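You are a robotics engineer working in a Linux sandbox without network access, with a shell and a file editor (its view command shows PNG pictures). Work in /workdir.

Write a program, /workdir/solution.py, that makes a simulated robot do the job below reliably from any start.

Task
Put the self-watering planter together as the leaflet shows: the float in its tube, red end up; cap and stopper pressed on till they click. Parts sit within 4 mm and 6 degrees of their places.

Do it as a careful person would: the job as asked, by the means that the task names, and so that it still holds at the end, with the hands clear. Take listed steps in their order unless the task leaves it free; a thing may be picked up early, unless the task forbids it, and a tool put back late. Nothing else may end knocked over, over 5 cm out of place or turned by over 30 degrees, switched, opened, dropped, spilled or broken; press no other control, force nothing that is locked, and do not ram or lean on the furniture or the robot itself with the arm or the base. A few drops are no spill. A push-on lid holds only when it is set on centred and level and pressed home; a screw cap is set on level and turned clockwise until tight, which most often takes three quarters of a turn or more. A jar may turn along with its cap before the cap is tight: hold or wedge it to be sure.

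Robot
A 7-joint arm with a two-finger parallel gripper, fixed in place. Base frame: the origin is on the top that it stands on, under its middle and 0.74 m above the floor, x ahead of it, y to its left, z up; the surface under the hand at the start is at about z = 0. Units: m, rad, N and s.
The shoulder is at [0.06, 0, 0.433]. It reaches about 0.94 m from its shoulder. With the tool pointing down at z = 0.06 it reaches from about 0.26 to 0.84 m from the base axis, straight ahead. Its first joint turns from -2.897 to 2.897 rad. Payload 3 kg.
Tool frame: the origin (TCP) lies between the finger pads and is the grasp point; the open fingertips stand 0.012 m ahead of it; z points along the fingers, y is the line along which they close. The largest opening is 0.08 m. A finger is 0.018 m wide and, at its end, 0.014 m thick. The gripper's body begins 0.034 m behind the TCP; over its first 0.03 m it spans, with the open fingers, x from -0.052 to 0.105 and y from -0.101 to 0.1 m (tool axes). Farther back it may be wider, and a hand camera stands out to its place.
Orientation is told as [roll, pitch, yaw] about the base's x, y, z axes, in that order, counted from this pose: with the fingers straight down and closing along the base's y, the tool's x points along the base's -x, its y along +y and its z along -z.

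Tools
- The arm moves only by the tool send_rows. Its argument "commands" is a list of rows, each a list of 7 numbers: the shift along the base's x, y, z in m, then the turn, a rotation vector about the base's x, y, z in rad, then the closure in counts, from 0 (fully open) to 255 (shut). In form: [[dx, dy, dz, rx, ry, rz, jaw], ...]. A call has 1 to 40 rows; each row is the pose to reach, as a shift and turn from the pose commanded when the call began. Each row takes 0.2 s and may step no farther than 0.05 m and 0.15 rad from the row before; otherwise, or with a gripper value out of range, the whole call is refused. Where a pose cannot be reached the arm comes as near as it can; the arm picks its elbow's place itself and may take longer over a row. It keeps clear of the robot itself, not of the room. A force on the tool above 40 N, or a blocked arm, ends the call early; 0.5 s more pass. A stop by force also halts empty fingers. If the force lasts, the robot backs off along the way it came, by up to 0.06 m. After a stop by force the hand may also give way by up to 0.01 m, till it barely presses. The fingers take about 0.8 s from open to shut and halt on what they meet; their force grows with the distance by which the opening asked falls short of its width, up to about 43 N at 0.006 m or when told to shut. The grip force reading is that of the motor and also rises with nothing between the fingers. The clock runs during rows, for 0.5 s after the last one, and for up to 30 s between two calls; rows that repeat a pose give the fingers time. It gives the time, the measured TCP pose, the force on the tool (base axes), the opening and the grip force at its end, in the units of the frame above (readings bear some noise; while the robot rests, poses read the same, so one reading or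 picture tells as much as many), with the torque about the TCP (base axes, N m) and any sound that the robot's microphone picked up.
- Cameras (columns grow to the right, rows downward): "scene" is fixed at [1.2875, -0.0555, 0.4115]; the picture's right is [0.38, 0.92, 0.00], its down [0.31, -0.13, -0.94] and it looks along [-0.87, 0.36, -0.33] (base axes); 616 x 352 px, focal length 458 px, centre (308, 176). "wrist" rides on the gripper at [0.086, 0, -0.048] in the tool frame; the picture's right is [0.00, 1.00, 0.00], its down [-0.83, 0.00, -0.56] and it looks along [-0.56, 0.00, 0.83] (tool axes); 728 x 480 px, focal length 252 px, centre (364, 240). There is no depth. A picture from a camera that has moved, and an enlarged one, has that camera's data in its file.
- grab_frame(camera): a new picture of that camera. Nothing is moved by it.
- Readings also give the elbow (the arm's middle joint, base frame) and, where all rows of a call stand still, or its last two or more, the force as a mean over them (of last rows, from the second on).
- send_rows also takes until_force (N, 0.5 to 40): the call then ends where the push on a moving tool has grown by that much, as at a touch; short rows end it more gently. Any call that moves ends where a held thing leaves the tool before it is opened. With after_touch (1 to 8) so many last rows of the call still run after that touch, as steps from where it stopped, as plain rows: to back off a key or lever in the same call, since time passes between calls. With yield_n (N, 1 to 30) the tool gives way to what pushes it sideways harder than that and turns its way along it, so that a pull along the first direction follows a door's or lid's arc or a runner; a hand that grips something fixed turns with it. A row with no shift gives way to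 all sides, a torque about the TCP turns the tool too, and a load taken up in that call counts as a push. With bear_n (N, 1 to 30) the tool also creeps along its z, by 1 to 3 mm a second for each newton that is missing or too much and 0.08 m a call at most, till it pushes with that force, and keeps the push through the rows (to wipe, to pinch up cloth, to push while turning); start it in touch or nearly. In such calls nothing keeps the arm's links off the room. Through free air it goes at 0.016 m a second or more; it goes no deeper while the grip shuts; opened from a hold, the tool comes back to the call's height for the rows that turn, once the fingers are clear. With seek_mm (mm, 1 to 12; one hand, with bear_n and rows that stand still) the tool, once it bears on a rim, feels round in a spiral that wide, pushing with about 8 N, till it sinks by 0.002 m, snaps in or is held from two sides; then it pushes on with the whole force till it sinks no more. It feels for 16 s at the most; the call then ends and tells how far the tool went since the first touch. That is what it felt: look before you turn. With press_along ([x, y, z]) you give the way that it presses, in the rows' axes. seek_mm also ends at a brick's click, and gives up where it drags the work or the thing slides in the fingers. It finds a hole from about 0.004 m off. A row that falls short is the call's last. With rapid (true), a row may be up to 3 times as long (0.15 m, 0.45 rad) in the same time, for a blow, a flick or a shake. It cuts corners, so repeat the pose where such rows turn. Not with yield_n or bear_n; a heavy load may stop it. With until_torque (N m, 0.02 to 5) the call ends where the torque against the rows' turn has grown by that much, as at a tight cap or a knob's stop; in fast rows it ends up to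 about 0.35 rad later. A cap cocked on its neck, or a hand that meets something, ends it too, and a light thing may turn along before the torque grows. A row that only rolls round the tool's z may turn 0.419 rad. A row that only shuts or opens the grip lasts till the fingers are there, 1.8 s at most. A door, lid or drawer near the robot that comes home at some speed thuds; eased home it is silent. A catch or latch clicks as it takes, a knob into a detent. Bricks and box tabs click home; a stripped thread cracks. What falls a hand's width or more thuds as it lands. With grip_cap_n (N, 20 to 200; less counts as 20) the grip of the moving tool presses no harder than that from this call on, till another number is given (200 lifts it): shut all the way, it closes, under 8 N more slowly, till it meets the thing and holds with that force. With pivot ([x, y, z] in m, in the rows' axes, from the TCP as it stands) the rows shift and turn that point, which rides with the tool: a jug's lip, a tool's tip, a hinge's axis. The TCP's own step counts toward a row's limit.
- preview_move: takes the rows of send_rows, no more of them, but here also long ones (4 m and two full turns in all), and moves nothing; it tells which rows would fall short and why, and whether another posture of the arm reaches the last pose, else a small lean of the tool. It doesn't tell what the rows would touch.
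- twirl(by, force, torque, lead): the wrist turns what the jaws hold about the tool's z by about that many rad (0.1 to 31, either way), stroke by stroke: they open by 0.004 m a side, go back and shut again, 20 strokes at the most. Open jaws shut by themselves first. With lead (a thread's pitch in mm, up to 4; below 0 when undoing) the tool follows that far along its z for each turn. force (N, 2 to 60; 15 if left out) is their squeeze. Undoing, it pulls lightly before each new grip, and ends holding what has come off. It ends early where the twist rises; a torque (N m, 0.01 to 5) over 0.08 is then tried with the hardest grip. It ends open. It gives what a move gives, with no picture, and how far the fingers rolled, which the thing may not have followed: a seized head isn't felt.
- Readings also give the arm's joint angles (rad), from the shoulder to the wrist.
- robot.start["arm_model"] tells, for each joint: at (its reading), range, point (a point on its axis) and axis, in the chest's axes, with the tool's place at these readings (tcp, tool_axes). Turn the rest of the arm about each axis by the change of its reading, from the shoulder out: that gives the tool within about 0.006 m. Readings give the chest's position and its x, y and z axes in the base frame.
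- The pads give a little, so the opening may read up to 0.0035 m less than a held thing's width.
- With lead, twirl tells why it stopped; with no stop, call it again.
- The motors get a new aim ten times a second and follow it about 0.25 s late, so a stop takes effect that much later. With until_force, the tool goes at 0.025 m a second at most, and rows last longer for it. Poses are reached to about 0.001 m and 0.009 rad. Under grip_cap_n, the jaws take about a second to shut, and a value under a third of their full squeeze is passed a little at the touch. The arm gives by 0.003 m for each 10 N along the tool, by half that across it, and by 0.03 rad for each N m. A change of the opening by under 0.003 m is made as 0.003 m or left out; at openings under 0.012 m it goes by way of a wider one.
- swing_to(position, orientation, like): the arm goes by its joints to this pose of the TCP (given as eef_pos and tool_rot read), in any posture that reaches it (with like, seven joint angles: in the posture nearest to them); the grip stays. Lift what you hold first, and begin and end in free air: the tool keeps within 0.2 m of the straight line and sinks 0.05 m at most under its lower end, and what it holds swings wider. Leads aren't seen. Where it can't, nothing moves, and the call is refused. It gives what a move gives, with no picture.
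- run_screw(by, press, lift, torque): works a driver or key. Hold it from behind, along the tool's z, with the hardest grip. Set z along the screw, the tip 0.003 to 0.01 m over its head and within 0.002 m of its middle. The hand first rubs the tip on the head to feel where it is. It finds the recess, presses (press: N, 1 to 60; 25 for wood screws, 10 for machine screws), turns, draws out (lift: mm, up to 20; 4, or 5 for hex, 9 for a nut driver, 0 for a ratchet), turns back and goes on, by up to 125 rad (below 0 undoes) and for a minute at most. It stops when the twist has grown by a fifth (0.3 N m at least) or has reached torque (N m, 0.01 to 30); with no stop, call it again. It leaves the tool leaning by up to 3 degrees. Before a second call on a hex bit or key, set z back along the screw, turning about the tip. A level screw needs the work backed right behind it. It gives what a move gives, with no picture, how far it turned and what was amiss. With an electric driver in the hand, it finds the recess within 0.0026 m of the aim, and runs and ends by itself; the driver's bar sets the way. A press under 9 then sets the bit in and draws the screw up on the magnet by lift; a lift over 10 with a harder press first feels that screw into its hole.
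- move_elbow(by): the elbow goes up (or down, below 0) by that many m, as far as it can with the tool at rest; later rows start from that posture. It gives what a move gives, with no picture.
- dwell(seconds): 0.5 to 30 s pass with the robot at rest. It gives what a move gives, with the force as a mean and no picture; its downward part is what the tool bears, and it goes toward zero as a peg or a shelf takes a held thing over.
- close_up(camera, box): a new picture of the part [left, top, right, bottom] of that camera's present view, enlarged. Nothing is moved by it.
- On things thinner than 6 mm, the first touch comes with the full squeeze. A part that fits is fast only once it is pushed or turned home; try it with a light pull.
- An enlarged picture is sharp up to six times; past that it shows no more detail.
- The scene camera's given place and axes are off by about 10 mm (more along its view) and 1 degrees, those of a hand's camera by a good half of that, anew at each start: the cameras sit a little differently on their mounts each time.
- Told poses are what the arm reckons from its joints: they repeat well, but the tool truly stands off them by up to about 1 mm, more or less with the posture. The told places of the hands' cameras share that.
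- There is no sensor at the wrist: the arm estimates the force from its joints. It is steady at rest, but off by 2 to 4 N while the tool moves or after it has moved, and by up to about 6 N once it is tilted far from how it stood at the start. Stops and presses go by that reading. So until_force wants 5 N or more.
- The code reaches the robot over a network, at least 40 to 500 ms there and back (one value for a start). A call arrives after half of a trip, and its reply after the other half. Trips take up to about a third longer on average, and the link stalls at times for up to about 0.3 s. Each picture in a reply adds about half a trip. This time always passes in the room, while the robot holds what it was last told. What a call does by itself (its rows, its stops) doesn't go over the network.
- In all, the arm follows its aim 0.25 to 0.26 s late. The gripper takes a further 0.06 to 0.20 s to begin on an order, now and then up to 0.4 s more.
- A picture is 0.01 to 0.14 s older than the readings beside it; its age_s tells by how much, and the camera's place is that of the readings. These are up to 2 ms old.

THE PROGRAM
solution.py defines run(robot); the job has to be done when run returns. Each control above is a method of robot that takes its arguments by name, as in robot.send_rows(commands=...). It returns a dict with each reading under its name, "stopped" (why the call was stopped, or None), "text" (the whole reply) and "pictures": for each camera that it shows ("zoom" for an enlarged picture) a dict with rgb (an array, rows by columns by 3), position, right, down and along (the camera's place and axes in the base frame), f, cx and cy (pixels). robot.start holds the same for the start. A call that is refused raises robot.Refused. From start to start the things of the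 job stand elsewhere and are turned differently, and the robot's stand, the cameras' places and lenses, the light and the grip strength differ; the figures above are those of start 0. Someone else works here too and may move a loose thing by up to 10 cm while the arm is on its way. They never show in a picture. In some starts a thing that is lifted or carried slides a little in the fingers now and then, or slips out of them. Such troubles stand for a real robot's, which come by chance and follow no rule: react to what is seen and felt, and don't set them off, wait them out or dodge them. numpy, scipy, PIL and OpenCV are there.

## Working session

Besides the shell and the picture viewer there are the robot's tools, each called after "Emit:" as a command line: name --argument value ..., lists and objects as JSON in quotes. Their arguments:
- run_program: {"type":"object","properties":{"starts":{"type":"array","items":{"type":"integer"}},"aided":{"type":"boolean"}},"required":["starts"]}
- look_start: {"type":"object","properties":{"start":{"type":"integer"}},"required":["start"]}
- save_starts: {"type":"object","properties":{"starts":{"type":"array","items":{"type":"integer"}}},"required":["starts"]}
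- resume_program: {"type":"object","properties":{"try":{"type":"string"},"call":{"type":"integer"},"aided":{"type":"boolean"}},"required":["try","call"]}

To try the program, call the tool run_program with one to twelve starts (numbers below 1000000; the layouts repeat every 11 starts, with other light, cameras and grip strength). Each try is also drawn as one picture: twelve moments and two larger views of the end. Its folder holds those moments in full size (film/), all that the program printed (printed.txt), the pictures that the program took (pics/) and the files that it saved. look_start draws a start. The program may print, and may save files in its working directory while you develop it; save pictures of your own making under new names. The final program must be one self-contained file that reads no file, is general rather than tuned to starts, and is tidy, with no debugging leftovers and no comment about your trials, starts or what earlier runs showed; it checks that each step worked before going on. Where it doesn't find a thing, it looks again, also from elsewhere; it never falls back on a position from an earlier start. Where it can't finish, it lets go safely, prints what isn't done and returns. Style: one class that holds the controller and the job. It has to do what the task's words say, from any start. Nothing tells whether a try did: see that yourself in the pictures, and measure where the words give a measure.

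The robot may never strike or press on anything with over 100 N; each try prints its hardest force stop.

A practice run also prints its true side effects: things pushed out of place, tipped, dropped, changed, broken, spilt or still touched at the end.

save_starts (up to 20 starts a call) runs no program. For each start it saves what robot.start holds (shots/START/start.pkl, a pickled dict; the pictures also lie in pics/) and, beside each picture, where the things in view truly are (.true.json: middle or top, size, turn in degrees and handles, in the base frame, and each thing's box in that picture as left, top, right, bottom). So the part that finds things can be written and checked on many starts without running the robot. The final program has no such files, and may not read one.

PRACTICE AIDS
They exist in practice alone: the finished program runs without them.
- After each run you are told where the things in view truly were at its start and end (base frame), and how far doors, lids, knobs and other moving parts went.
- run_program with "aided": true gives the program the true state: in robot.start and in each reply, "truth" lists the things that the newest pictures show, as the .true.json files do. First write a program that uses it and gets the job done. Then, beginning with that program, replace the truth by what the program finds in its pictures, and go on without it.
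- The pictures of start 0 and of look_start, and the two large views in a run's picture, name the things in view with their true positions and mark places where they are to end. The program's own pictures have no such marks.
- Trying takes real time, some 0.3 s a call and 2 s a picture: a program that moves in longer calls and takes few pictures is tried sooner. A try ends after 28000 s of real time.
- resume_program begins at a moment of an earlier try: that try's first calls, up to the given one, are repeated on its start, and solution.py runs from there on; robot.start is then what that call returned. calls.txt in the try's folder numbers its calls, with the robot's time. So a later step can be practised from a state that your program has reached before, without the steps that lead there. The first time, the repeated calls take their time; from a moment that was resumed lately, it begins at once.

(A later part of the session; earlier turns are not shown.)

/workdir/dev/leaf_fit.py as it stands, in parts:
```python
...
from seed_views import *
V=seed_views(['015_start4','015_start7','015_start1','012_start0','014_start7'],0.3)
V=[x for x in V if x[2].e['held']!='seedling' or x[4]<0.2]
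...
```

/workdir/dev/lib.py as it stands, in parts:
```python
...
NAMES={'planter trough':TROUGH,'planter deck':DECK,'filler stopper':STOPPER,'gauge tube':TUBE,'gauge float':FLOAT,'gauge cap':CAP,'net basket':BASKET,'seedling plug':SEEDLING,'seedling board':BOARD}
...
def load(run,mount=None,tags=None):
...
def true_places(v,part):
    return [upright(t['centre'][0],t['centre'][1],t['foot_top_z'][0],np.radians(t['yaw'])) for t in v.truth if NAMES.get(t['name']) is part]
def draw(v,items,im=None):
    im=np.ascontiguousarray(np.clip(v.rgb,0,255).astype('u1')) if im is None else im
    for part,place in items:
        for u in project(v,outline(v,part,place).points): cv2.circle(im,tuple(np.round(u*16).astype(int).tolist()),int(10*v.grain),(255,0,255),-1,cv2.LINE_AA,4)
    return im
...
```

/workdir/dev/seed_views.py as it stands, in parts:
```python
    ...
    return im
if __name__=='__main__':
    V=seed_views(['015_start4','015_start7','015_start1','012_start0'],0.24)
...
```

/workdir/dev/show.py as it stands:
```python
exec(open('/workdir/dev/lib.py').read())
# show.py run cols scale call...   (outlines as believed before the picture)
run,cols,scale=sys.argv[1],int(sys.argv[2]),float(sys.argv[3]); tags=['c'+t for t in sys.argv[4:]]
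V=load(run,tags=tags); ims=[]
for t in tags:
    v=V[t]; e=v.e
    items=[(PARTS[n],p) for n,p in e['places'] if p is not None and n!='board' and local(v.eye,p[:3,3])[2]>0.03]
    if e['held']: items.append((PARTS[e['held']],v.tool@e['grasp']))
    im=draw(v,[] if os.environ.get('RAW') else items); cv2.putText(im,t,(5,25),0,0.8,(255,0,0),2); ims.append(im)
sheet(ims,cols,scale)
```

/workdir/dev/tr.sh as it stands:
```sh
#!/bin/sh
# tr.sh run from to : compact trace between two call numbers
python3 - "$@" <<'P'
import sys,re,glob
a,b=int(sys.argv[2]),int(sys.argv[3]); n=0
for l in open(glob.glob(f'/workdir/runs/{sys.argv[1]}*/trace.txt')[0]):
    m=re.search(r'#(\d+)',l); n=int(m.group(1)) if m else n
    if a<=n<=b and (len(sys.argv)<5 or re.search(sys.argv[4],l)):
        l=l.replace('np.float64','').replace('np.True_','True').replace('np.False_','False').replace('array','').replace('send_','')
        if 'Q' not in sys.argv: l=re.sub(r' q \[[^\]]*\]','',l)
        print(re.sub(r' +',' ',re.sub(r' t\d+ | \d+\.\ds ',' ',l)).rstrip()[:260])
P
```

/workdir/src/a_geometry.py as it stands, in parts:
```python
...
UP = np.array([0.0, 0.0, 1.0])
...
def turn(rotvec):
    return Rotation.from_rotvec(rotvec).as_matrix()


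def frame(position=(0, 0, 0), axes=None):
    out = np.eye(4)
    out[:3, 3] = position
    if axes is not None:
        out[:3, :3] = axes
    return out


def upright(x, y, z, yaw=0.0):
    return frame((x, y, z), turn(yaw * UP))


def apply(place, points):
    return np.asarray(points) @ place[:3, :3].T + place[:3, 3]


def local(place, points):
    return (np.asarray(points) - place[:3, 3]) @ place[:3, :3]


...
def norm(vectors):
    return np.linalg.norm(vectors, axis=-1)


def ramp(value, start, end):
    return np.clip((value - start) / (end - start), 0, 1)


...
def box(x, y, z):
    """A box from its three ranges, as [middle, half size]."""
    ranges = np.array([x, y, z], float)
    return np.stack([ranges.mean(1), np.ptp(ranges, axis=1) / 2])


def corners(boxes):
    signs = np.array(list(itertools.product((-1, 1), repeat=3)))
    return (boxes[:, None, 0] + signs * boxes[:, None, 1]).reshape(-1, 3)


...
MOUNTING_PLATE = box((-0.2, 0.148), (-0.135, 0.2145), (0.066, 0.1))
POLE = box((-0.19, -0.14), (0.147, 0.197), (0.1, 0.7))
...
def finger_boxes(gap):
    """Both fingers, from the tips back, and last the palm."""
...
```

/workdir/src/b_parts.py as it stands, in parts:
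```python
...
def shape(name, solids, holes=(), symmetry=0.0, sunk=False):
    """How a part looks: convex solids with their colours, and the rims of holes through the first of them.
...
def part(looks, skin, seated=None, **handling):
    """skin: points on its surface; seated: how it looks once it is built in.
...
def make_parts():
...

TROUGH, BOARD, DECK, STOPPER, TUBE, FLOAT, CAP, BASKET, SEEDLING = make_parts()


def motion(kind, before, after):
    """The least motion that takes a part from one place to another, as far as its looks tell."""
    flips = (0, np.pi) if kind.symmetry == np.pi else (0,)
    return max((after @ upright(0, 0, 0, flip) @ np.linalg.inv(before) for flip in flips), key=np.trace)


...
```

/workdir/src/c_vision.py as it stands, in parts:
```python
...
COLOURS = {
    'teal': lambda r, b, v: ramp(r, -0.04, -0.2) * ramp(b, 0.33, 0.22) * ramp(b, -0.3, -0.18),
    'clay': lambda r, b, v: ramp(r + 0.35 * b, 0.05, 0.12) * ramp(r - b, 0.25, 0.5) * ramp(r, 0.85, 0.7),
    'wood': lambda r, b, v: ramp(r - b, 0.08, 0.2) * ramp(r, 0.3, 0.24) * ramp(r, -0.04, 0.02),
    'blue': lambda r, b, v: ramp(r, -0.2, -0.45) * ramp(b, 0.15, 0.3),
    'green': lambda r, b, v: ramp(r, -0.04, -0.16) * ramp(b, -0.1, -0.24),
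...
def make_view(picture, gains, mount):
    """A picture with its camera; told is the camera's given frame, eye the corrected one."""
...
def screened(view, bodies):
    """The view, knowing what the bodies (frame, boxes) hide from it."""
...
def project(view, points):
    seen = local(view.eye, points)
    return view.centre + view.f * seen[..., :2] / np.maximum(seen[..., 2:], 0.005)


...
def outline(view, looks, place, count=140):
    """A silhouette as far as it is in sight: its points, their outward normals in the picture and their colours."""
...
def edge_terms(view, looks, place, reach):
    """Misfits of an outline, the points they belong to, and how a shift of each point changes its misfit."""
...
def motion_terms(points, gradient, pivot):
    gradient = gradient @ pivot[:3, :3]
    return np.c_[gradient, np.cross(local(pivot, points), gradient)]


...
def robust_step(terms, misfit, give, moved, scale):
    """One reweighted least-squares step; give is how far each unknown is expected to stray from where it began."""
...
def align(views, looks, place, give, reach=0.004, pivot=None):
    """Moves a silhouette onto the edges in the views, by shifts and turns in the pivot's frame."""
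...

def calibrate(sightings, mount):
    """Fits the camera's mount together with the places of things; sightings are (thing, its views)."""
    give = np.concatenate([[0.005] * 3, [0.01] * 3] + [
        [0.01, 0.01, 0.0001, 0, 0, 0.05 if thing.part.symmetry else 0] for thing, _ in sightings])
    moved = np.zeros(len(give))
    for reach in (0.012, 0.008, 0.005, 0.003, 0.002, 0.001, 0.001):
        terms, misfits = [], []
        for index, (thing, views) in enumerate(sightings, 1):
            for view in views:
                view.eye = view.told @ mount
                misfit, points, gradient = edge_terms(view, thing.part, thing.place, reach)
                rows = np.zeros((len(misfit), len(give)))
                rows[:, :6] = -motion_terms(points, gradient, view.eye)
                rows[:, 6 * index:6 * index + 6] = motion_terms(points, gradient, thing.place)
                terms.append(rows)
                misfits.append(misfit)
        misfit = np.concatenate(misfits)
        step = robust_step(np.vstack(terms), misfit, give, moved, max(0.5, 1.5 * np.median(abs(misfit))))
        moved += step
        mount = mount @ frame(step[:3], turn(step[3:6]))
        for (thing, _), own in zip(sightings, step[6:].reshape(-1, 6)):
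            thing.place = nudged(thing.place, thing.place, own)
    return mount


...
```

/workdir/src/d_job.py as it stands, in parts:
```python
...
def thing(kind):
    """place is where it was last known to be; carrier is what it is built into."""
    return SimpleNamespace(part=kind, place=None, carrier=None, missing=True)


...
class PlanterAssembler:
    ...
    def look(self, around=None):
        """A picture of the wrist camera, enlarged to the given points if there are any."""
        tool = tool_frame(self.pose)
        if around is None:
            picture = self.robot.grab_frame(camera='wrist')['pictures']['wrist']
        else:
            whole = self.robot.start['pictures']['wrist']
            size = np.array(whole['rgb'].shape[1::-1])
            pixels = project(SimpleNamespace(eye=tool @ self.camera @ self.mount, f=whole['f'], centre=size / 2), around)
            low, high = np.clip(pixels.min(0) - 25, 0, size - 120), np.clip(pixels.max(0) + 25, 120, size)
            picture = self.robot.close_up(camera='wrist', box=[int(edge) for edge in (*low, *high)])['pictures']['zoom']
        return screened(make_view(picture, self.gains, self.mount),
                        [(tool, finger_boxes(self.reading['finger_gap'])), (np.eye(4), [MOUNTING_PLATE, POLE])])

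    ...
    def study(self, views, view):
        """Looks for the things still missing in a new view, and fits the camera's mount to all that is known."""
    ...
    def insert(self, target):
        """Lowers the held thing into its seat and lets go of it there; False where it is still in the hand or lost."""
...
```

```bash
cd /workdir; for r in 017_start4 017_start1; do echo == $r; dev/tr.sh $r 20 300 "^(STEP|lower|find|put|pick.*aside|between.*False|inspect.*(seedl|False)|plan.*(None|seedl))|block|limit" | sed -E "s/@\[[^]]*\]//; s/tilt0.0\/0//" | cut -c1-120; done; grep -h " off " runs/017*/trace.txt | python3 -c "
import sys,numpy as np
X=np.array([eval(l.split('off')[1]) for l in sys.stdin]); print(len(X),X.std(0).round(2),np.percentile(abs(X),95,axis=0))"
```

```text
== 017_start4
find_planter #27 (True, 'trough err[ 0.1 -1.9 0. ] dyaw-0.8 ')
STEP #27 deck
find #37 (True, 'deck err[-0.2 -0.9 1.2] dyaw0.0 ')
lower #51 (True, 'deck', ([0.5, 0.2, 1.2]), 0, ([ 3.84, -0. , 0.01]))
STEP #54 stopper
lower #71 (True, 'stopper', ([-0.5, -0.3, -1.1]), 0, ([ 1.11, -0.43, 0. ]))
STEP #74 tube
lower #88 (True, 'tube', ([ 0.1, 0.5, -1.4]), 0, ([ 0.98, 0.02, -0. ]))
STEP #91 float
lower #105 (True, 'float', ([ 0.1, -0.9, 30.6]), 31, ([ 0.97, -0.12, 0.01]))
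STEP #108 cap
lower #132 (True, 'cap', ([1.4, 0.6, 0.6]), 0, ([ 0.97, -0.12, -0.01]))
STEP #135 basket
lower #149 (True, 'basket', ([-0.4, 0.1, -0.6]), 0, ([ 0.97, -0.01, 0.01]))
STEP #152 basket
lower #166 (True, 'basket', ([ 0.1, 0.1, -0.6]), 0, ([ 0.97, -0.13, -0. ]))
STEP #169 seedling
plan #170 ('seedling', (([0.775, 0.314, 0.072, 3.002, 0.7 , 0. ]), 0.054, ([-0.638, 0.089, 0.765]), (5.16)))
lower #184 (True, 'seedling', ([ 0.3, -0.2, 0.7]), 0, ([ 2.99, 0.68, -0.02]))
put_aside #186
plan #187 ('seedling', (([0.554, 0.088, 0.06 , 2.749, 0. , 0. ]), 0.054, ([0., 0., 1.]), (3.21)))
plan #195 ('seedling', (([0.552, 0.089, 0.06 , 2.741, 0. , 0. ]), 0.054, ([0., 0., 1.]), (3.19)))
plan #203 ('seedling', (([0.552, 0.089, 0.06 , 2.742, 0. , 0. ]), 0.054, ([0., 0., 1.]), (3.19)))
plan #211 ('seedling', (([0.552, 0.089, 0.06 , 2.768, 0. , 0. ]), 0.054, ([0., 0., 1.]), (3.18)))
plan #219 ('seedling', (([0.552, 0.09 , 0.06 , 2.795, 0. , 0. ]), 0.054, ([0., 0., 1.]), (3.17)))
plan #227 ('seedling', (([0.837, 0.314, 0.072, 3.271, 0.7 , 0. ]), 0.054, ([-0.639, -0.083, 0.765]), (5.92)))
lower #240 (True, 'seedling', ([0.1, 0.6, 6.1]), 6, ([ 3.41, 0.69, -0.03]))
inspect #243 (True, 'seedling err[-0.7 -0.3 1.2] dyaw0.2 ', ([-0.9, -2. , 0.1]))
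STEP #243 seedling
plan #247 ('seedling', (([0.55 , 0.09 , 0.063, 2.936, 0.78 , 0. ]), 0.054, ([-0.688, 0.144, 0.711]), (2.75)))
lower #260 (True, 'seedling', ([-0. , 0.6, -0. ]), 0, ([ 3.04, 0.78, -0.02]))
inspect #263 (True, 'seedling err[-0.4 -0.3 1. ] dyaw-0.2 ', ([-0.3, 1.4, -0.1]))
== 017_start1
find_planter #27 (True, 'trough err[ 1.1 -1.2 0. ] dyaw0.1 ')
STEP #27 deck
lower #53 (False, 'deck', ([ 0.7, -1.9, 12.9]), 0, ([ 3.94, -0.02, 0. ]))
lower #83 (True, 'deck', ([-3.4, 1.2, 1.8]), 0, ([ 3.94, -0.04, -0.01]))
STEP #86 stopper
lower #102 (True, 'stopper', ([-0.5, -0.5, -1.4]), 0, ([ 2.11, -0.12, 0.01]))
STEP #105 tube
lower #119 (True, 'tube', ([0.1, 0.3, 0.6]), 0, ([2.11, 0.03, 0.01]))
STEP #122 float
lower #136 (True, 'float', ([-0.2, 0.1, 30.1]), 31, ([ 2.11, -0.1 , -0. ]))
STEP #139 cap
lower #164 (True, 'cap', ([-1. , -1.7, 0.9]), 0, ([ 0.92, 0. , -0. ]))
STEP #167 basket
lower #181 (True, 'basket', ([0.6, 0.1, 0. ]), 0, ([ 0.79, -0.13, 0. ]))
STEP #184 basket
lower #198 (True, 'basket', ([ 0.6, 0.5, -0.1]), 0, ([ 0.8 , -0.13, -0. ]))
STEP #201 seedling
plan #202 ('seedling', (([0.678, 0.314, 0.069, 0.604, 0. , 0. ]), 0.054, ([0., 0., 1.]), (3.17)))
lower #215 (True, 'seedling', ([0.1, 0.1, 1.5]), 0, ([0.67, 0.03, 0.02]))
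inspect #218 (True, 'seedling err[ 0.5 -2.1 1.1] dyaw0.2 ', ([-0.7, 0.7, 0.1]))
STEP #218 seedling
plan #219 ('seedling', (([0.739, 0.314, 0.072, 2.879, 0.78 , 0. ]), 0.054, ([-0.679, 0.183, 0.711]), (2.9)))
lower #233 (True, 'seedling', ([-0.4, 0.9, 0.5]), 0, ([ 2.85, 0.77, -0.06]))
inspect #236 (True, 'seedling err[0.1 1.6 1. ] dyaw0.2 ', ([-0.8, 2.6, -0.1]))
278 [0.36 0.38 0.37 3.05 3.01 3.25] [0.7   0.8   0.7   6.63  6.045 7.   ]
```

View /workdir/runs/017_start1/film.png

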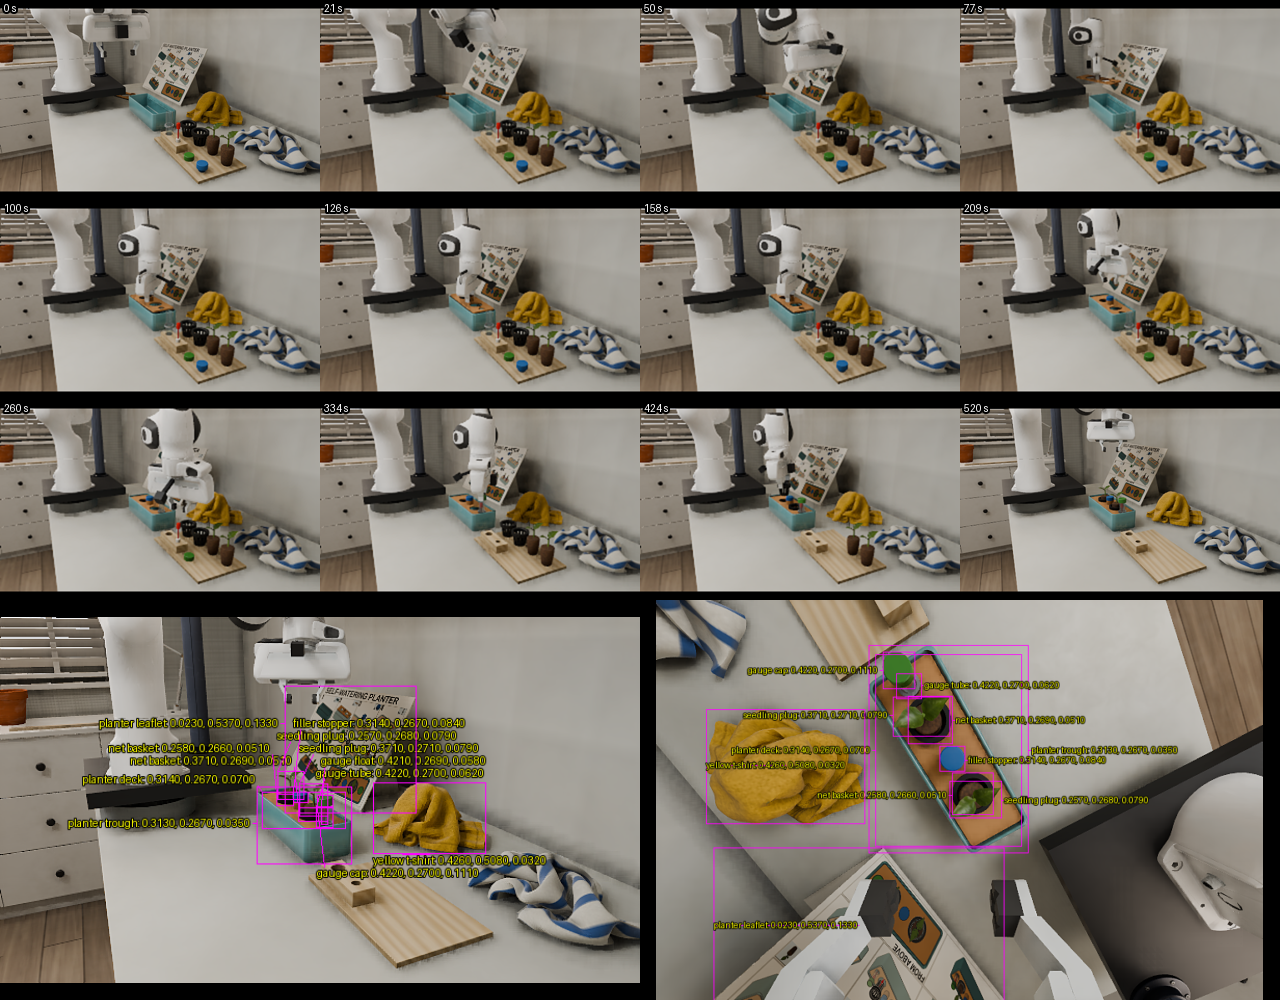

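```bash
cd /workdir; f() { dev/tr.sh "$@" | sed -E "s/@\[[^]]*\]//; s/tilt0.0\/0//" | cut -c1-130; }; f 017_start1 28 83 "^(sight|betw)|touch"; f 017_start4 28 38 "^(refr|plan|find)"; f 017_start4 186 196 "#"; f 017_start1 205 218 "^(sight|betw)|touch"; python3 dev/show.py 017_start4 3 0.8 31 191 193
```

```text
between_fingers #34 (True, 'deck err[-1.1 0.1 0.1] dyaw-0.1 ')
sight_load #39 ('deck err[-1.8 0.7 1. ] dyaw0.4 tilt0.8/0', (0.8))
sight_carrier #39 (True, 'trough err[ 1.1 -1.2 0. ] dyaw0.1 ')
 #41 [0.315 0.265 0.088] [-2.35 -0.02 0. ] gap 0.0287 F [0.0, 0.8, -2.3] 6 row 6: touch
 #43 [0.316 0.266 0.086] [-2.34 -0.02 0.01] gap 0.0287 F [0.9, 3.7, 0.4] 6 row 8: touch
 #45 [0.316 0.266 0.085] [-2.35 -0.01 0. ] gap 0.0287 F [0.6, 1.9, 0.4] 6 row 8: touch
 #47 [0.314 0.267 0.085] [-2.34 -0.02 0. ] gap 0.0287 F [-1.1, 1.6, 0.4] 6 row 7: touch
 #49 [0.312 0.265 0.083] [-2.34 -0.02 0. ] gap 0.0287 F [0.8, 2.9, -1.7] 6 row 8: touch
 #51 [0.314 0.263 0.089] [-2.35 -0.03 0. ] gap 0.0287 F [0.9, 2.1, -0.5] 6 row 5: touch
 #53 [0.315 0.263 0.089] [-2.34 -0.03 0. ] gap 0.0287 F [1.2, 1.1, 0.1] 6 row 6: touch
sight_load #57 ('deck err[-2.3 0.9 1. ] dyaw0.0 tilt1.1/0', (0.81))
sight_carrier #57 (True, 'trough err[ 1.1 -1.2 0. ] dyaw0.1 ')
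 #59 [0.315 0.265 0.087] [-2.34 -0.03 0. ] gap 0.0287 F [2.2, 3.2, -1.2] 6 row 7: touch
 #61 [0.316 0.266 0.087] [-2.34 -0.03 -0. ] gap 0.0287 F [0.2, 2.1, -1.3] 6 row 7: touch
 #63 [0.316 0.267 0.086] [-2.34 -0.04 0. ] gap 0.0288 F [1.5, 1.4, -1.5] 6 row 7: touch
 #65 [0.313 0.267 0.086] [-2.34 -0.04 -0. ] gap 0.0287 F [0.6, 0.9, -1.7] 6 row 7: touch
 #67 [0.313 0.265 0.085] [-2.33 -0.04 -0. ] gap 0.0287 F [3.0, 1.2, -1.5] 6 row 8: touch
 #69 [0.313 0.265 0.085] [-2.33 -0.03 -0.01] gap 0.0287 F [0.5, 3.8, -0.9] 6 row 7: touch
 #71 [0.316 0.265 0.086] [-2.34 -0.03 0. ] gap 0.0287 F [2.2, 2.5, -0.9] 6 row 7: touch
 #73 [0.318 0.265 0.086] [-2.35 -0.04 0. ] gap 0.0287 F [1.9, 1.6, -1.7] 6 row 7: touch
 #75 [0.318 0.266 0.088] [-2.34 -0.04 -0.01] gap 0.0287 F [-0.6, 0.8, -1.1] 6 row 6: touch
 #77 [0.316 0.268 0.089] [-2.34 -0.05 -0.01] gap 0.0287 F [0.9, 1.2, 2.0] 6 row 5: touch
 #79 [0.314 0.269 0.089] [-2.34 -0.05 -0.01] gap 0.0287 F [0.1, -0.4, -1.9] 6 row 5: touch
 #81 [0.313 0.267 0.087] [-2.34 -0.04 -0.02] gap 0.0287 F [-0.2, 1.3, 0.2] 6 row 7: touch
 #83 [0.311 0.266 0.078] [-2.34 -0.04 -0. ] gap 0.0287 F [1.3, 0.2, -1.1] 6 row 10: touch
plan #28 ('deck', (([0.079, 0.27 , 0.023, 2.077, 0.68 , 0. ]), 0.048, ([0., 0., 1.]), (3.06)))
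refresh #31 []
find #37 (True, 'deck err[-0.2 -0.9 1.2] dyaw0.0 ')
plan #38 ('deck', (([0.012, 0.335, 0.021, 3.858, 0. , 0. ]), 0.048, ([0., 0., 1.]), (1.25)))
 #186 [0.507 0.094 0.117] [ 3. 0.68 -0.02] gap 0.0434 F [0.9, -2.1, -2.3]
insert #186 (True, 'seedling')
put_aside #186
plan #187 ('seedling', (([0.554, 0.088, 0.06 , 2.749, 0. , 0. ]), 0.054, ([0., 0., 1.]), (3.21)))
 #188 [0.507 0.094 0.117] [ 3. 0.68 -0.02] gap 0.0543 F [1.0, -2.1, -2.4]
 #189 [0.554 0.089 0.115] [2.74 0. 0. ] gap 0.0543 F [-0.1, -2.3, -0.1]
refresh #190 ['seedling']
 #191 [0.553 0.088 0.116] [2.74 0. 0. ] gap 0.0543 F [1.0, -1.5, -0.2]
 #192 [0.553 0.09 0.106] [ 2.74 0. -0.01] gap 0.0546 F [0.5, -0.8, 1.8] 7 row 5: touch
 #193 [0.552 0.089 0.106] [ 2.74 0. -0. ] gap 0.0546 F [1.0, -0.2, 1.0]
 #194 [0.551 0.089 0.161] [ 2.74 0. -0. ] gap 0.0543 F [-0.7, -1.8, -1.1]
plan #195 ('seedling', (([0.552, 0.089, 0.06 , 2.741, 0. , 0. ]), 0.054, ([0., 0., 1.]), (3.19)))
 #196 [0.551 0.089 0.161] [ 2.74 0. -0. ] gap 0.0543 F [-0.8, -1.8, -1.2]
between_fingers #208 (True, 'seedling err[ 1.6 -1.8 0.2] dyaw-0.1 ')
sight_load #213 ('seedling err[-0.8 -2.9 1.4] dyaw-0.1 tilt2.2/1', (0.55))
sight_carrier #213 (True, 'basket err[4.2 1.2 0.8] ')
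 #215 [0.373 0.271 0.093] [0.67 0.02 0.01] gap 0.033 F [1.0, 0.1, 1.8] 6 row 22: touchTraceback (most recent call last):
  File "/workdir/dev/show.py", line 6, in <module>
    v=V[t]; e=v.e
      ~^^^
KeyError: 'c191'
```

View /workdir/v/a.png

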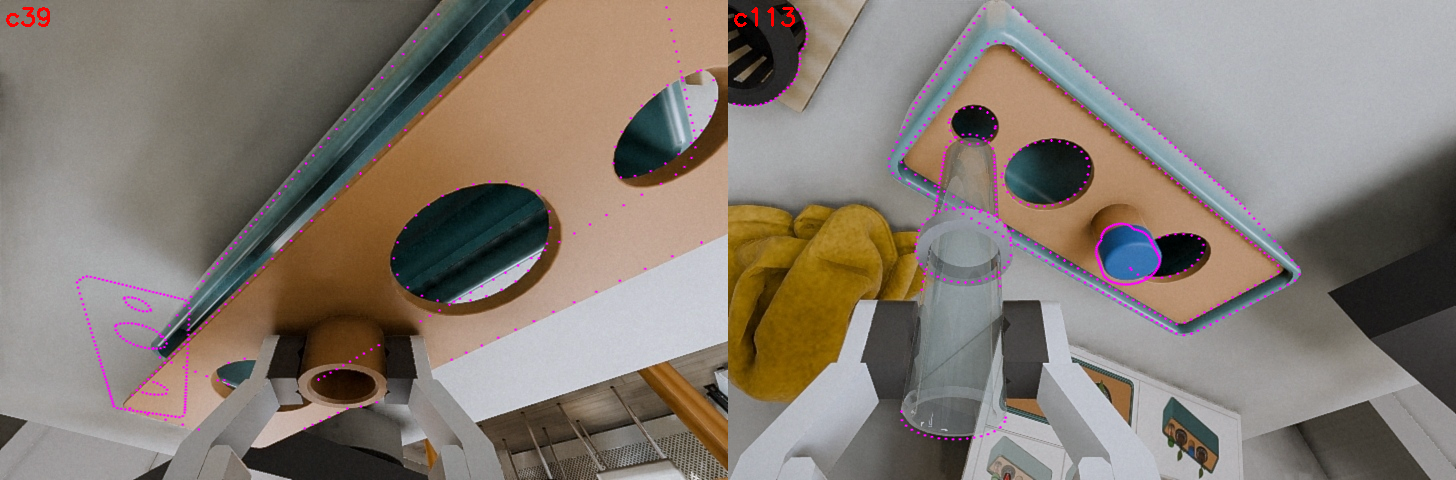

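```bash
cd /workdir; cat > dev/mount_truth.py <<'P'
import sys; sys.path.insert(0,'/workdir/dev')
from lib import *
def sightings(V,maxd=.5):
    S=[]
    for tag,v in V.items():
        for t in v.truth:
            k=NAMES.get(t['name'])
            if k not in (DECK,STOPPER,CAP,BASKET,TROUGH) or t['tilt']>0 or v.e['held']==k.name: continue
            pl=upright(t['centre'][0],t['centre'][1],t['foot_top_z'][0],np.radians(t['yaw']))
            if pl[2,3]>.012 or norm(pl[:3,3]-v.eye[:3,3])>maxd: continue
            if k is TROUGH and int(tag[1:])>30: continue
            if outline(v,k,pl).share>.6: S.append((tag,v,k,pl))
    return S
def fit_mount(V,mount):
    S=sightings(V); moved=np.zeros(6)
    for reach in (.004,.003,.002,.002,.001,.001):
        T=[];M=[]
        for tag,v,k,pl in S:
            v.eye=v.told@mount; m,p,g=edge_terms(v,k,pl,reach)
            w=min(1,norm(pl[:3,3]-v.eye[:3,3])/.25)
            T.append(-motion_terms(p,g,v.eye)*w); M.append(m*w)
        M=np.concatenate(M); st=robust_step(np.vstack(T),M,np.array([.01]*3+[.02]*3),moved,max(.5,1.5*np.median(abs(M)))); moved+=st
        mount=mount@frame(st[:3],turn(st[3:]))
    return mount,np.median(abs(M))
def six(m): return np.r_[m[:3,3]*1e3,Rotation.from_matrix(m[:3,:3]).as_rotvec()*1e3].round(1)
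if __name__=='__main__':
  for run in sys.argv[1:]:
    V=load(run); on=list(V.values())[-1].e['mount']
    m,r=fit_mount(V,on)
    print(run,'online',six(on),'truth',six(m),'diff',six(np.linalg.inv(m)@on),round(r,2))
    pickle.dump(m,open(f'/workdir/v/mount_{run}.pkl','wb'))
P
python3 dev/mount_truth.py 017_start1 015_start1 017_start4 015_start4 015_start7 014_start0
```

```text
017_start1 online [ 3.4 -2.9 -0.9  1.8 15.5 -4.1] truth [ 5.4 -3.3  0.1  0.1 10.2 -8.5] diff [-2.   0.4 -1.1  1.6  5.3  4.4] 0.36
015_start1 online [ 4.7 -3.2 -0.8  0.6 11.6 -4.1] truth [ 4.9 -3.1 -0.1 -0.2 11.5 -7.5] diff [-0.2 -0.1 -0.6  0.7  0.1  3.4] 0.39
017_start4 online [ -4.7   4.9  -0.2 -10.1   4.2  -8.2] truth [ -3.2   5.8   0.8  -8.3   2.9 -10.6] diff [-1.4 -0.9 -1.  -1.9  1.3  2.4] 0.36
015_start4 online [ -5.    4.7  -0.1 -10.8   5.2  -8.2] truth [ -3.3   6.    0.8  -7.7   2.7 -11.7] diff [-1.6 -1.4 -0.9 -3.1  2.4  3.5] 0.38
015_start7 online [-0.6 -0.4 12.2  3.6  9.9 -5.2] truth [-2.1 -0.6 11.8  2.9 13.3 -1.8] diff [ 1.4  0.2  0.3  0.8 -3.4 -3.3] 0.34
014_start0 online [ -1.6  -2.8   7.6   2.5   3.8 -10.9] truth [ -0.5  -1.4   8.3   7.    3.1 -14. ] diff [-1.  -1.5 -0.7 -4.5  0.6  3.1] 0.4
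```

```bash
cd /workdir; cat > dev/pad_view.py <<'P'
import sys; sys.path.insert(0,'/workdir/dev')
from lib import *
ims=[]
for run in ['017_start1','017_start4','015_start7']:
    m=pickle.load(open(f'/workdir/v/mount_{run}.pkl','rb')); V=load(run,m)
    v=[v for v in V.values() if v.gap>.079 and v.f<300][5]
    for side in (-1,1):
        b=box((-.009,.009),sorted((side*v.gap/2,side*(v.gap/2+.006))),(-.006,.012))
        px=project(v,apply(v.tool,corners(b[None]))); c=px.mean(0); s=6; M=np.array([[s,0,200-s*c[0]],[0,s,200-s*c[1]]])
        im=cv2.warpAffine(np.clip((v.rgb/255)**.6*255,0,255).astype('u1'),M,(400,400),flags=cv2.INTER_CUBIC)
        for u in px*s+M[:,2]: cv2.circle(im,tuple(u.round().astype(int).tolist()),3,(255,0,255),-1)
        ims.append(im)
cv2.imwrite('/workdir/v/a.png',np.vstack([np.hstack(ims[0::2]),np.hstack(ims[1::2])])[:,:,::-1])
P
python3 dev/pad_view.py
```

```text
(no output)
```

View /workdir/v/a.png

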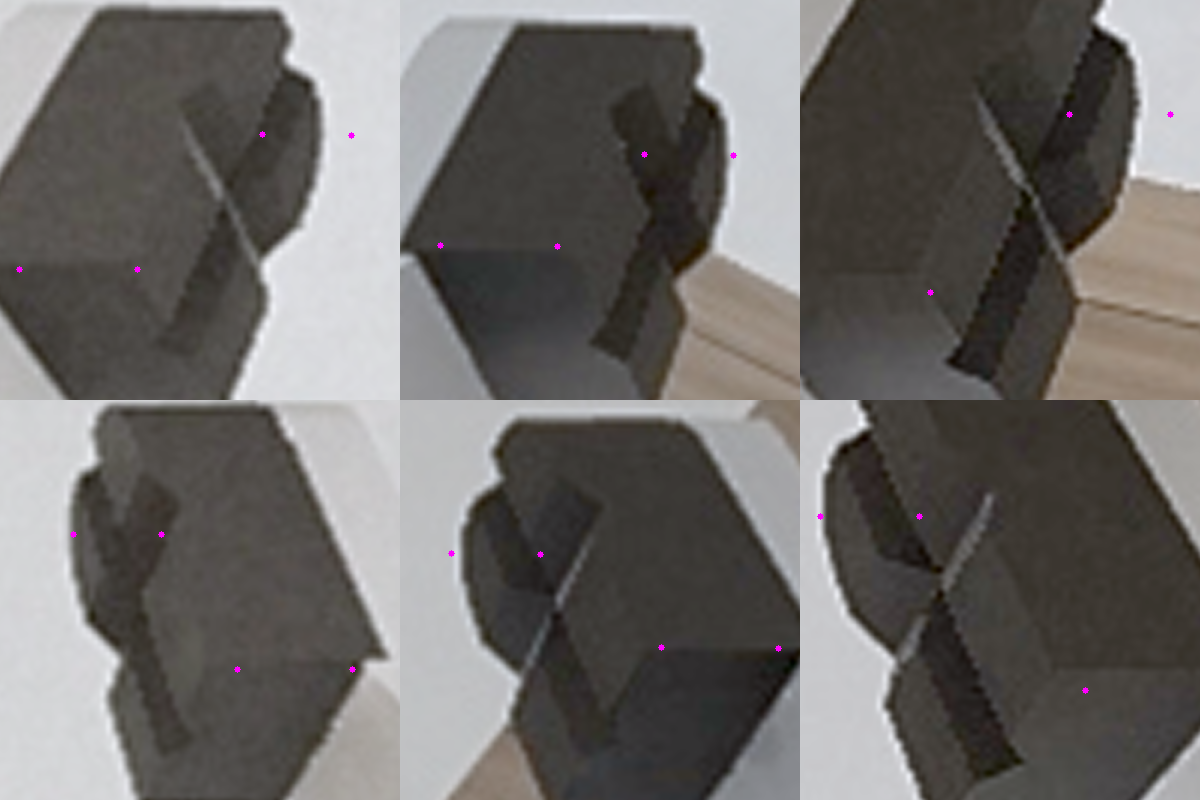

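```bash
cd /workdir; python3 dev/mount_truth.py 014_start7 012_start0 >/dev/null; cat > dev/pad_fit.py <<'P'
import sys; sys.path.insert(0,'/workdir/dev')
from lib import *
COLOURS['rubber']=lambda r,b,v: ramp(v,110,70)
def pad(side,gap,outer=.009,tip=.012,x=.009): return shape('pad',[(corners(box((x-.0001,x),sorted((side*(gap/2+.002),side*(gap/2+outer))),(-.005,tip))[None]),'rubber')])
ims=[]
for run in ['017_start1','015_start1','017_start4','015_start4','015_start7','014_start7','014_start0','012_start0']:
    m=pickle.load(open(f'/workdir/v/mount_{run}.pkl','rb')); V=load(run,m)
    vs=[v for v in V.values() if v.gap>.079 and v.f<300][:8]; out=[]
    for side in (-1,1):
        T=[];O=[]
        for v in vs:
            v.depth=v.depth*0+9
            mi,p,g=edge_terms(v,pad(side,v.gap),v.tool,.002); q=local(v.tool,p); g=g@v.tool[:3,:3]
            top=q[:,2]>.0119; o=abs(q[:,1])>v.gap/2+.0089
            T+=list(mi[top]/g[top,2]); O+=list(side*mi[o]/g[o,1])
        out+=[np.median(T)*1e3,np.median(O)*1e3,len(T),len(O)]
    print(run,np.round(out,2))
    v=vs[3]; im=draw(v,[(pad(s,v.gap),v.tool) for s in(-1,1)]); ims.append(cv2.resize(im[250:420,200:530],None,fx=1.4,fy=1.4))
cv2.imwrite('/workdir/v/a.png',np.vstack([np.hstack(ims[:4]),np.hstack(ims[4:])])[:,:,::-1])
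P
python3 dev/pad_fit.py
```

```text
017_start1 [ -1.86   0.9  102.   392.    -1.44  -0.63  95.   385.  ]
015_start1 [ -2.1    1.02  71.   362.    -1.96  -1.11  76.   369.  ]
017_start4 [ -2.27  -0.21  65.   364.    -2.04   0.    93.   376.  ]
015_start4 [ -2.07  -0.24  49.   355.    -1.61  -0.21  68.   368.  ]
015_start7 [ -1.6    1.42 144.   375.    -1.3   -0.06 122.   403.  ]
014_start7 [ -0.74   0.65 128.   415.    -0.43   0.96 138.   397.  ]
014_start0 [   nan  -1.77   0.   260.    -1.54   0.19   5.   358.  ]
012_start0 [  0.18  -0.48  23.   375.    -0.54   0.16  24.   382.  ]
numpy/_core/fromnumeric.py:3860: RuntimeWarning: Mean of empty slice.
  return _methods._mean(a, axis=axis, dtype=dtype,
numpy/_core/_methods.py:144: RuntimeWarning: invalid value encountered in scalar divide
  ret = ret.dtype.type(ret / rcount)
```

View /workdir/v/a.png

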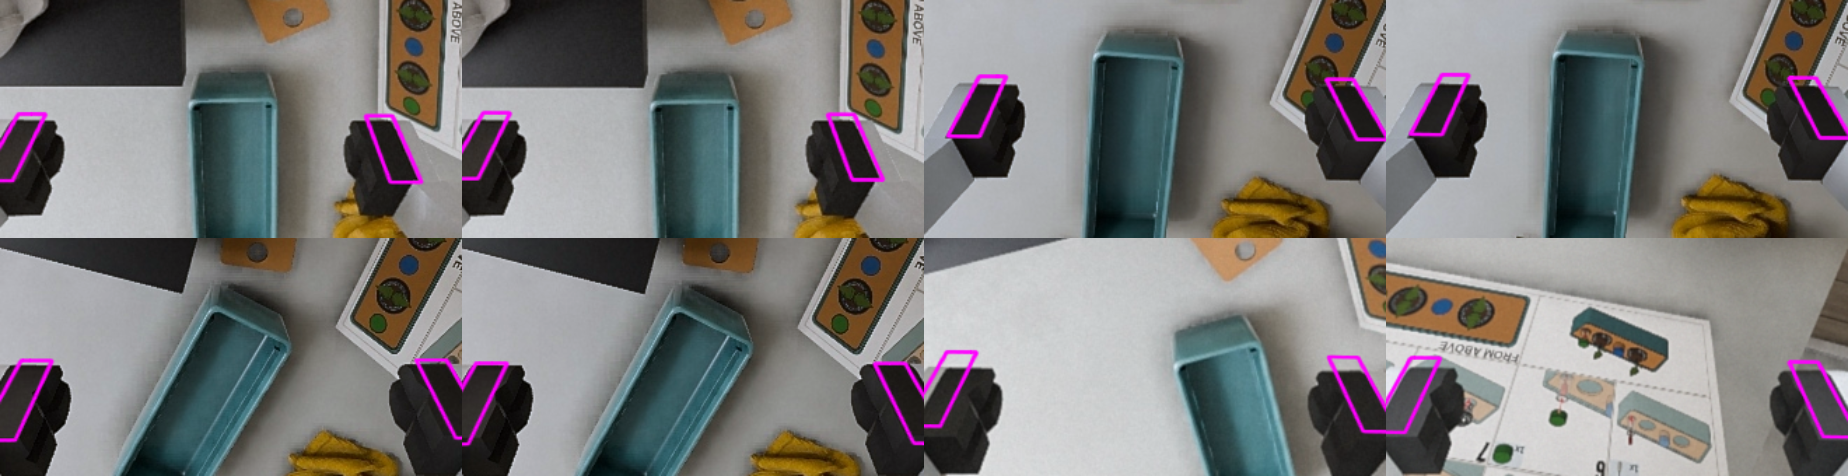

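```bash
cd /workdir; sed -i 's/tip=.012,x/tip=.010,x/; s/q\[:,2\]>.0119/q[:,2]>.0099/; s/v.tool,.002)/v.tool,.003)/' dev/pad_fit.py; python3 dev/pad_fit.py 2>/dev/null
cat > dev/ed.py <<'P'
def sub(p,a,b,n=1):
    s=open(p).read(); assert s.count(a)>=1,(p,a); open(p,'w').write(s.replace(a,b) if n==0 else s.replace(a,b,n))
def between(p,a,b,new):
    s=open(p).read(); i=s.index(a); j=s.index(b,i); open(p,'w').write(s[:i]+new+s[j:])
A,B,C,D=('/workdir/src/a_geometry.py','/workdir/src/b_parts.py','/workdir/src/c_vision.py','/workdir/src/d_job.py'); T='/workdir/dev/trace.py'
P
python3 - <<'P'
exec(open('dev/ed.py').read())
sub(B,"""= make_parts()
""","""= make_parts()
OPEN_PADS = shape('pads', [(corners(box((0.0089, 0.009), (0.042, 0.049), (-0.005, 0.01))[None]) * [1, side, 1], 'rubber')
                           for side in (-1, 1)])
""")
sub(C,"""    'soil':""","""    'rubber': lambda r, b, v: ramp(v, 110, 70),
    'soil':""")
sub(C,'''def calibrate(sightings, mount):
    """Fits the camera's mount together with the places of things; sightings are (thing, its views)."""''',
'''def calibrate(sightings, mount):
    """Fits the camera's mount to the open fingers and to things, with their places; sightings are (thing, its views)."""
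    bare = [SimpleNamespace(**{**vars(view), 'depth': view.depth + 9}) for view in sightings[0][1]]''')
sub(C,'''        misfit = np.concatenate(misfits)
        step = robust_step(np.vstack(terms)''','''        for view in bare:
            view.eye = view.told @ mount
            misfit, points, gradient = edge_terms(view, OPEN_PADS, view.tool, reach)
            terms.append(np.pad(-motion_terms(points, gradient, view.eye), ((0, 0), (0, len(give) - 6))))
            misfits.append(misfit)
        misfit = np.concatenate(misfits)
        step = robust_step(np.vstack(terms)''')
sub(D,'''        return screened(make_view(picture, self.gains, self.mount),
                        [(tool, finger_boxes(self.reading['finger_gap'])), (np.eye(4), [MOUNTING_PLATE, POLE])])''',
'''        view = make_view(picture, self.gains, self.mount)
        view.tool = tool
        return screened(view, [(tool, finger_boxes(self.reading['finger_gap'])), (np.eye(4), [MOUNTING_PLATE, POLE])])''')
P
cat > dev/recal.py <<'P'
import sys; sys.path.insert(0,'/workdir/dev')
from mount_truth import *
for run in sys.argv[1:]:
    V=load(run,np.eye(4)); first=next(iter(V.values())); on=list(V.values())[-1].e['mount']
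    A=PlanterAssembler.__new__(PlanterAssembler); A.mount=np.eye(4); A.row=np.eye(4)
    A.things=[thing(k) for k in (TROUGH,DECK,STOPPER,CAP,FLOAT,BOARD,TUBE,BASKET,BASKET,SEEDLING,SEEDLING)]
    A.trough,A.deck,A.stopper,A.cap,A.float,A.board,A.tube=A.things[:7]
    vs=list(V.values())[:8]; views=[]
    for grp in ([0,1],[2,3],[4,5],[6],[7]):
        for i in grp: vs[i].eye=vs[i].told@A.mount; views.append(vs[i])
        A.study(views,vs[grp[0]])
    print(run,'old',six(on),'new',six(A.mount),[t.part.name for t in A.things if t.missing])
    for name,m in (('old',on),('new',A.mount)):
        ys=[];es=[]
        for v in V.values():
            v.eye=v.told@m
            for t in v.truth:
                k=NAMES.get(t['name'])
                if k not in (DECK,STOPPER,CAP,BASKET) or t['tilt']>1: continue
                pl=upright(t['centre'][0],t['centre'][1],t['foot_top_z'][0],np.radians(t['yaw']))
                if v.e['held']==k.name and norm(pl[:3,3]-v.tool[:3,3])<.06:
                    f=align([v],k,pl,(.003,.003,.003,0,0,.01*bool(k.symmetry))); ys.append((*((f-pl)[:3,3]*1e3@v.tool[:3,:3]),local(v.tool,apply(f,k.tips[0]*UP))[1]*1e3))
                elif pl[2,3]<.012 and norm(pl[:3,3]-v.eye[:3,3])<.25 and outline(v,k,pl).share>.6:
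                    f=align([v],k,pl,(.003,.003,0,0,0,.01*bool(k.symmetry))); es.append((f-pl)[:3,3]*1e3@v.tool[:3,:3])
        print('   ',name,'held err(tool)+y',np.median(ys,0).round(1),np.std(ys,0).round(1),'standing',np.median(es,0)[:2].round(1),np.std(es,0)[:2].round(1))
P
python3 dev/recal.py 017_start1 017_start4 015_start7 014_start0
```

```text
017_start1 [ -0.31   0.91 157.   397.    -0.29  -0.62 164.   394.  ]
015_start1 [ -0.5    1.05 153.   399.    -0.74  -1.1  153.   388.  ]
017_start4 [ -0.66  -0.2  167.   387.    -0.39   0.01 146.   389.  ]
015_start4 [ -1.15  -0.24 170.   388.    -0.95  -0.2  147.   388.  ]
015_start7 [  0.43   1.88 160.   405.     0.55  -0.04 129.   403.  ]
014_start7 [  1.3    0.71 140.   402.     1.56   1.   144.   405.  ]
014_start0 [ -2.12  -1.91 149.   389.    -1.56   0.18 160.   405.  ]
012_start0 [ -1.18  -0.49 142.   400.    -0.86   0.16 152.   408.  ]
017_start1 old [ 3.4 -2.9 -0.9  1.8 15.5 -4.1] new [ 6.9 -2.8  0.2  1.2  5.1 -5.3] []
    old held err(tool)+y [-0.6 -2.1 -1.1 -2. ] [0.6 0.6 1.2 0.4] standing [-0.3 -1.2] [0.9 1. ]
    new held err(tool)+y [-1.4  0.7 -0.3  0.6] [0.6 0.5 0.7 0.4] standing [-0.2  0.4] [0.6 0.7]
017_start4 old [ -4.7   4.9  -0.2 -10.1   4.2  -8.2] new [ -0.6   4.3  -2.   -7.7  -4.7 -14. ] []
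    old held err(tool)+y [ 0.6 -1.2 -0.8 -0.8] [0.8 0.6 0.5 0.2] standing [ 0.6 -1.2] [0.6 0.6]
    new held err(tool)+y [ 2.3  2.  -1.7  2.4] [0.7 0.6 0.4 0.3] standing [1.7 1.1] [1.4 1.3]
015_start7 old [-0.6 -0.4 12.2  3.6  9.9 -5.2] new [-0.9  0.7 12.8  6.7 10.3 -5.1] []
    old held err(tool)+y [0.2 1.2 0.1 0.6] [1.  0.7 0.5 0.4] standing [0.  0.8] [0.7 0.6]
    new held err(tool)+y [-0.9  1.   0.3  0.5] [0.9 0.6 0.5 0.4] standing [-0.9  0.6] [0.7 0.7]
014_start0 old [ -1.6  -2.8   7.6   2.5   3.8 -10.9] new [-1.2 -3.5  8.7 -0.1  3.2 -9.2] []
    old held err(tool)+y [ 0.   0.7 -1.   0.2] [0.4 1.  0.5 0.7] standing [ 0.6 -1.3] [1.1 0.7]
    new held err(tool)+y [-0.1  0.9  0.2  0.4] [0.5 1.  0.5 0.7] standing [ 1.  -1.2] [1.2 1. ]
```

```bash
cd /workdir; python3 - <<'P'
exec(open('dev/ed.py').read())
sub(C,'''            terms.append(np.pad(-motion_terms(points, gradient, view.eye), ((0, 0), (0, len(give) - 6))))
            misfits.append(misfit)
''','''            crisp = (abs(local(view.tool, points))[:, 1:] > OPEN_PADS.solids[0][0].__abs__().max(0)[1:] - 1e-5).any(1)
            terms.append(np.pad(-motion_terms(points, gradient, view.eye)[crisp], ((0, 0), (0, len(give) - 6))))
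            misfits.append(misfit[crisp])
''')
P
python3 dev/recal.py 017_start1 017_start4 015_start7 014_start0 | grep -v "^    old"
```

```text
017_start1 old [ 3.4 -2.9 -0.9  1.8 15.5 -4.1] new [ 6.9 -2.8  0.2  1.3  5.1 -5.3] []
    new held err(tool)+y [-1.4  0.7 -0.3  0.6] [0.6 0.5 0.7 0.4] standing [-0.3  0.4] [0.6 0.7]
017_start4 old [ -4.7   4.9  -0.2 -10.1   4.2  -8.2] new [-2.5  5.8  0.7 -8.  -2.3 -9. ] []
    new held err(tool)+y [-0.3  0.2 -0.3  0.6] [0.8 0.6 0.4 0.3] standing [-0.  -0.5] [0.6 0.6]
015_start7 old [-0.6 -0.4 12.2  3.6  9.9 -5.2] new [-0.9  0.8 12.7  6.9 10.3 -5. ] []
    new held err(tool)+y [-1.   1.   0.2  0.5] [0.9 0.6 0.5 0.4] standing [-0.9  0.6] [0.7 0.6]
014_start0 old [ -1.6  -2.8   7.6   2.5   3.8 -10.9] new [-1.3 -3.5  8.5  0.1  3.6 -9.2] []
    new held err(tool)+y [-0.   0.9  0.   0.3] [0.5 1.  0.5 0.7] standing [ 1.2 -1.2] [1.2 0.9]
```

```bash
cd /workdir; python3 - <<'P'
exec(open('dev/ed.py').read())
between(C,"def calibrate(sightings, mount):","    give = np.concatenate",'''def pad_terms(view, reach):
    """The misfits of the open pads' tips and outer edges, and how a motion of the camera changes them."""
    bare = SimpleNamespace(**{**vars(view), 'depth': view.depth + 9})
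    misfit, points, gradient = edge_terms(bare, OPEN_PADS, view.tool, reach)
    crisp = (abs(local(view.tool, points)) > PAD_CORNER - [-1, 1e-5, 1e-5]).any(1)
    return misfit[crisp], -motion_terms(points, gradient, view.eye)[crisp]


def calibrate(sightings, mount):
    """Fits the camera's mount to the open fingers and to things, with their places; sightings are (thing, its views)."""
''')
between(C,"        for view in bare:","        misfit = np.concatenate(misfits)",'''        for misfit, rows in (pad_terms(view, reach) for view in sightings[0][1]):
            terms.append(np.pad(rows, ((0, 0), (0, len(give) - 6))))
            misfits.append(misfit)
''')
between(B,"OPEN_PADS = ","\n\ndef motion",'''PAD_CORNER = np.array([0.009, 0.049, 0.01])
OPEN_PADS = shape('pads', [((PAD_CORNER - [[0, 0, 0], [0, 0.007, 0], [0, 0.007, 0.015], [0, 0, 0.015]]) * [1, side, 1],
                            'rubber') for side in (-1, 1)])
''')
P
cat >> dev/recal.py <<'P'
    m=A.mount
    for tag,v in V.items():
        if v.e['held'] not in('cap','float','tube','seedling') or v.f<260: continue
        v.eye=v.told@m; k=PARTS[v.e['held']]; tp={}
        for t in v.truth:
            kk=NAMES.get(t['name']); c=np.array(t['centre'])
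            if kk in(DECK,TUBE,k) and (kk is not k or norm(c-v.tool[:3,3])<.07): tp[kk.name]=upright(*c[:2],t['foot_top_z'][0],np.radians(t['yaw']))
        if 'deck' not in tp or k.name not in tp: continue
        lp=v.tool@v.e['grasp']
        give=(0.002, 0.0005, 0.002, 0.01, 0.03, 0.03) if k.symmetry else (0.002, 0.0005, 0.002, 0, 0.03, 0)
        f=align([v],k,lp,give,.003,v.tool); el=(apply(f,k.middle)-apply(tp[k.name],k.middle))*1e3
        u=screened(v,[(lp,k.bounds)]+[(p,PARTS[n].bounds) for n,p in v.e['places'] if n in('stopper','tube','basket') and p[2,3]>.0095 and n!=k.name])
        ed=(align([u],DECK.seated,tp['deck'],(.004,.004,0,0,0,.02))-tp['deck']); ed=apply(ed,[.108,0,0])*1e3
        u=screened(v,[(lp,k.bounds)])
        et=(align([u],TUBE.seated,tp['tube'],(.004,.004,0,0,0,0))-tp['tube'])[:3,3]*1e3 if 'tube' in tp and k is not TUBE else el
        print('     ',tag,k.name,'load',el.round(1),'deck-load',(ed-el)[:2].round(1),'tube-load',(et-el)[:2].round(1))
P
python3 dev/recal.py 017_start1 017_start4 015_start7 014_start0 | grep -v "^    old\|^    new"
```

```text
017_start1 old [ 3.4 -2.9 -0.9  1.8 15.5 -4.1] new [ 6.9 -2.8  0.2  1.3  5.2 -5.3] []
      c117 tube load [-1.2  1.2 -0.3] deck-load [-0.5 -1.1] tube-load [0. 0.]
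      c134 float load [-2.1  1.7 -0.1] deck-load [ 1.1 -2.1] tube-load [ 0.1 -0.1]
      c151 cap load [-0.1 -0.2  0.3] deck-load [0.8 0.5] tube-load [0.7 0.7]
      c213 seedling load [-0.5 -0.7  1.1] deck-load [1.9 0.5] tube-load [0.5 0.7]
      c231 seedling load [-0.7 -0.9 -0.5] deck-load [0.7 0.4] tube-load [0.7 0.9]
017_start4 old [ -4.7   4.9  -0.2 -10.1   4.2  -8.2] new [-2.6  5.8  0.7 -8.1 -2.3 -9. ] []
      c86 tube load [ 0.3  0.2 -0.1] deck-load [-0.5 -0.2] tube-load [0. 0.]
      c103 float load [ 0.6  1.6 -0.4] deck-load [ 0.3 -2.1] tube-load [ 0.3 -0.7]
      c120 cap load [-0.3 -0.5  0.3] deck-load [1.1 0.6] tube-load [1.9 2.9]
      c182 seedling load [-0.3 -2.1 -0.8] deck-load [0.3 2.1] tube-load [0.3 2.1]
      c238 seedling load [-0.3 -1.6 -0.6] deck-load [ 0.7 -0.4] tube-load [ 0.5 -0.1]
      c258 seedling load [-0.1 -2.1 -0.3] deck-load [0.4 0.4] tube-load [0.1 2.1]
015_start7 old [-0.6 -0.4 12.2  3.6  9.9 -5.2] new [-0.9  0.8 12.7  6.8 10.3 -5. ] []
      c72 tube load [-2.3  1.4 -0.8] deck-load [ 0.9 -0.5] tube-load [0. 0.]
      c89 float load [-2.5  1.8 -0.7] deck-load [ 1.3 -0.6] tube-load [0.2 0.2]
      c113 cap load [-0.5  0.2 -0.1] deck-load [0.3 1.2] tube-load [2.3 2.7]
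      c120 cap load [-1.3  0.7  0.1] deck-load [ 1.4 -0.3] tube-load [1.9 2.1]
      c175 seedling load [-1.7 -0.7  0.3] deck-load [-0.1  1.2] tube-load [3.4 3.7]
      c223 seedling load [-0.7  0.1  3.8] deck-load [ 0.7 -0.1] tube-load [ 0.7 -0.1]
014_start0 old [ -1.6  -2.8   7.6   2.5   3.8 -10.9] new [-1.3 -3.5  8.5  0.1  3.6 -9.3] []
      c164 float load [ 0.9 -0.2 -1.1] deck-load [-0.8 -1.2] tube-load [0.7 0.7]
      c181 cap load [-0.2 -1.8 -0.5] deck-load [0.2 1.8] tube-load [1.6 0.3]
```

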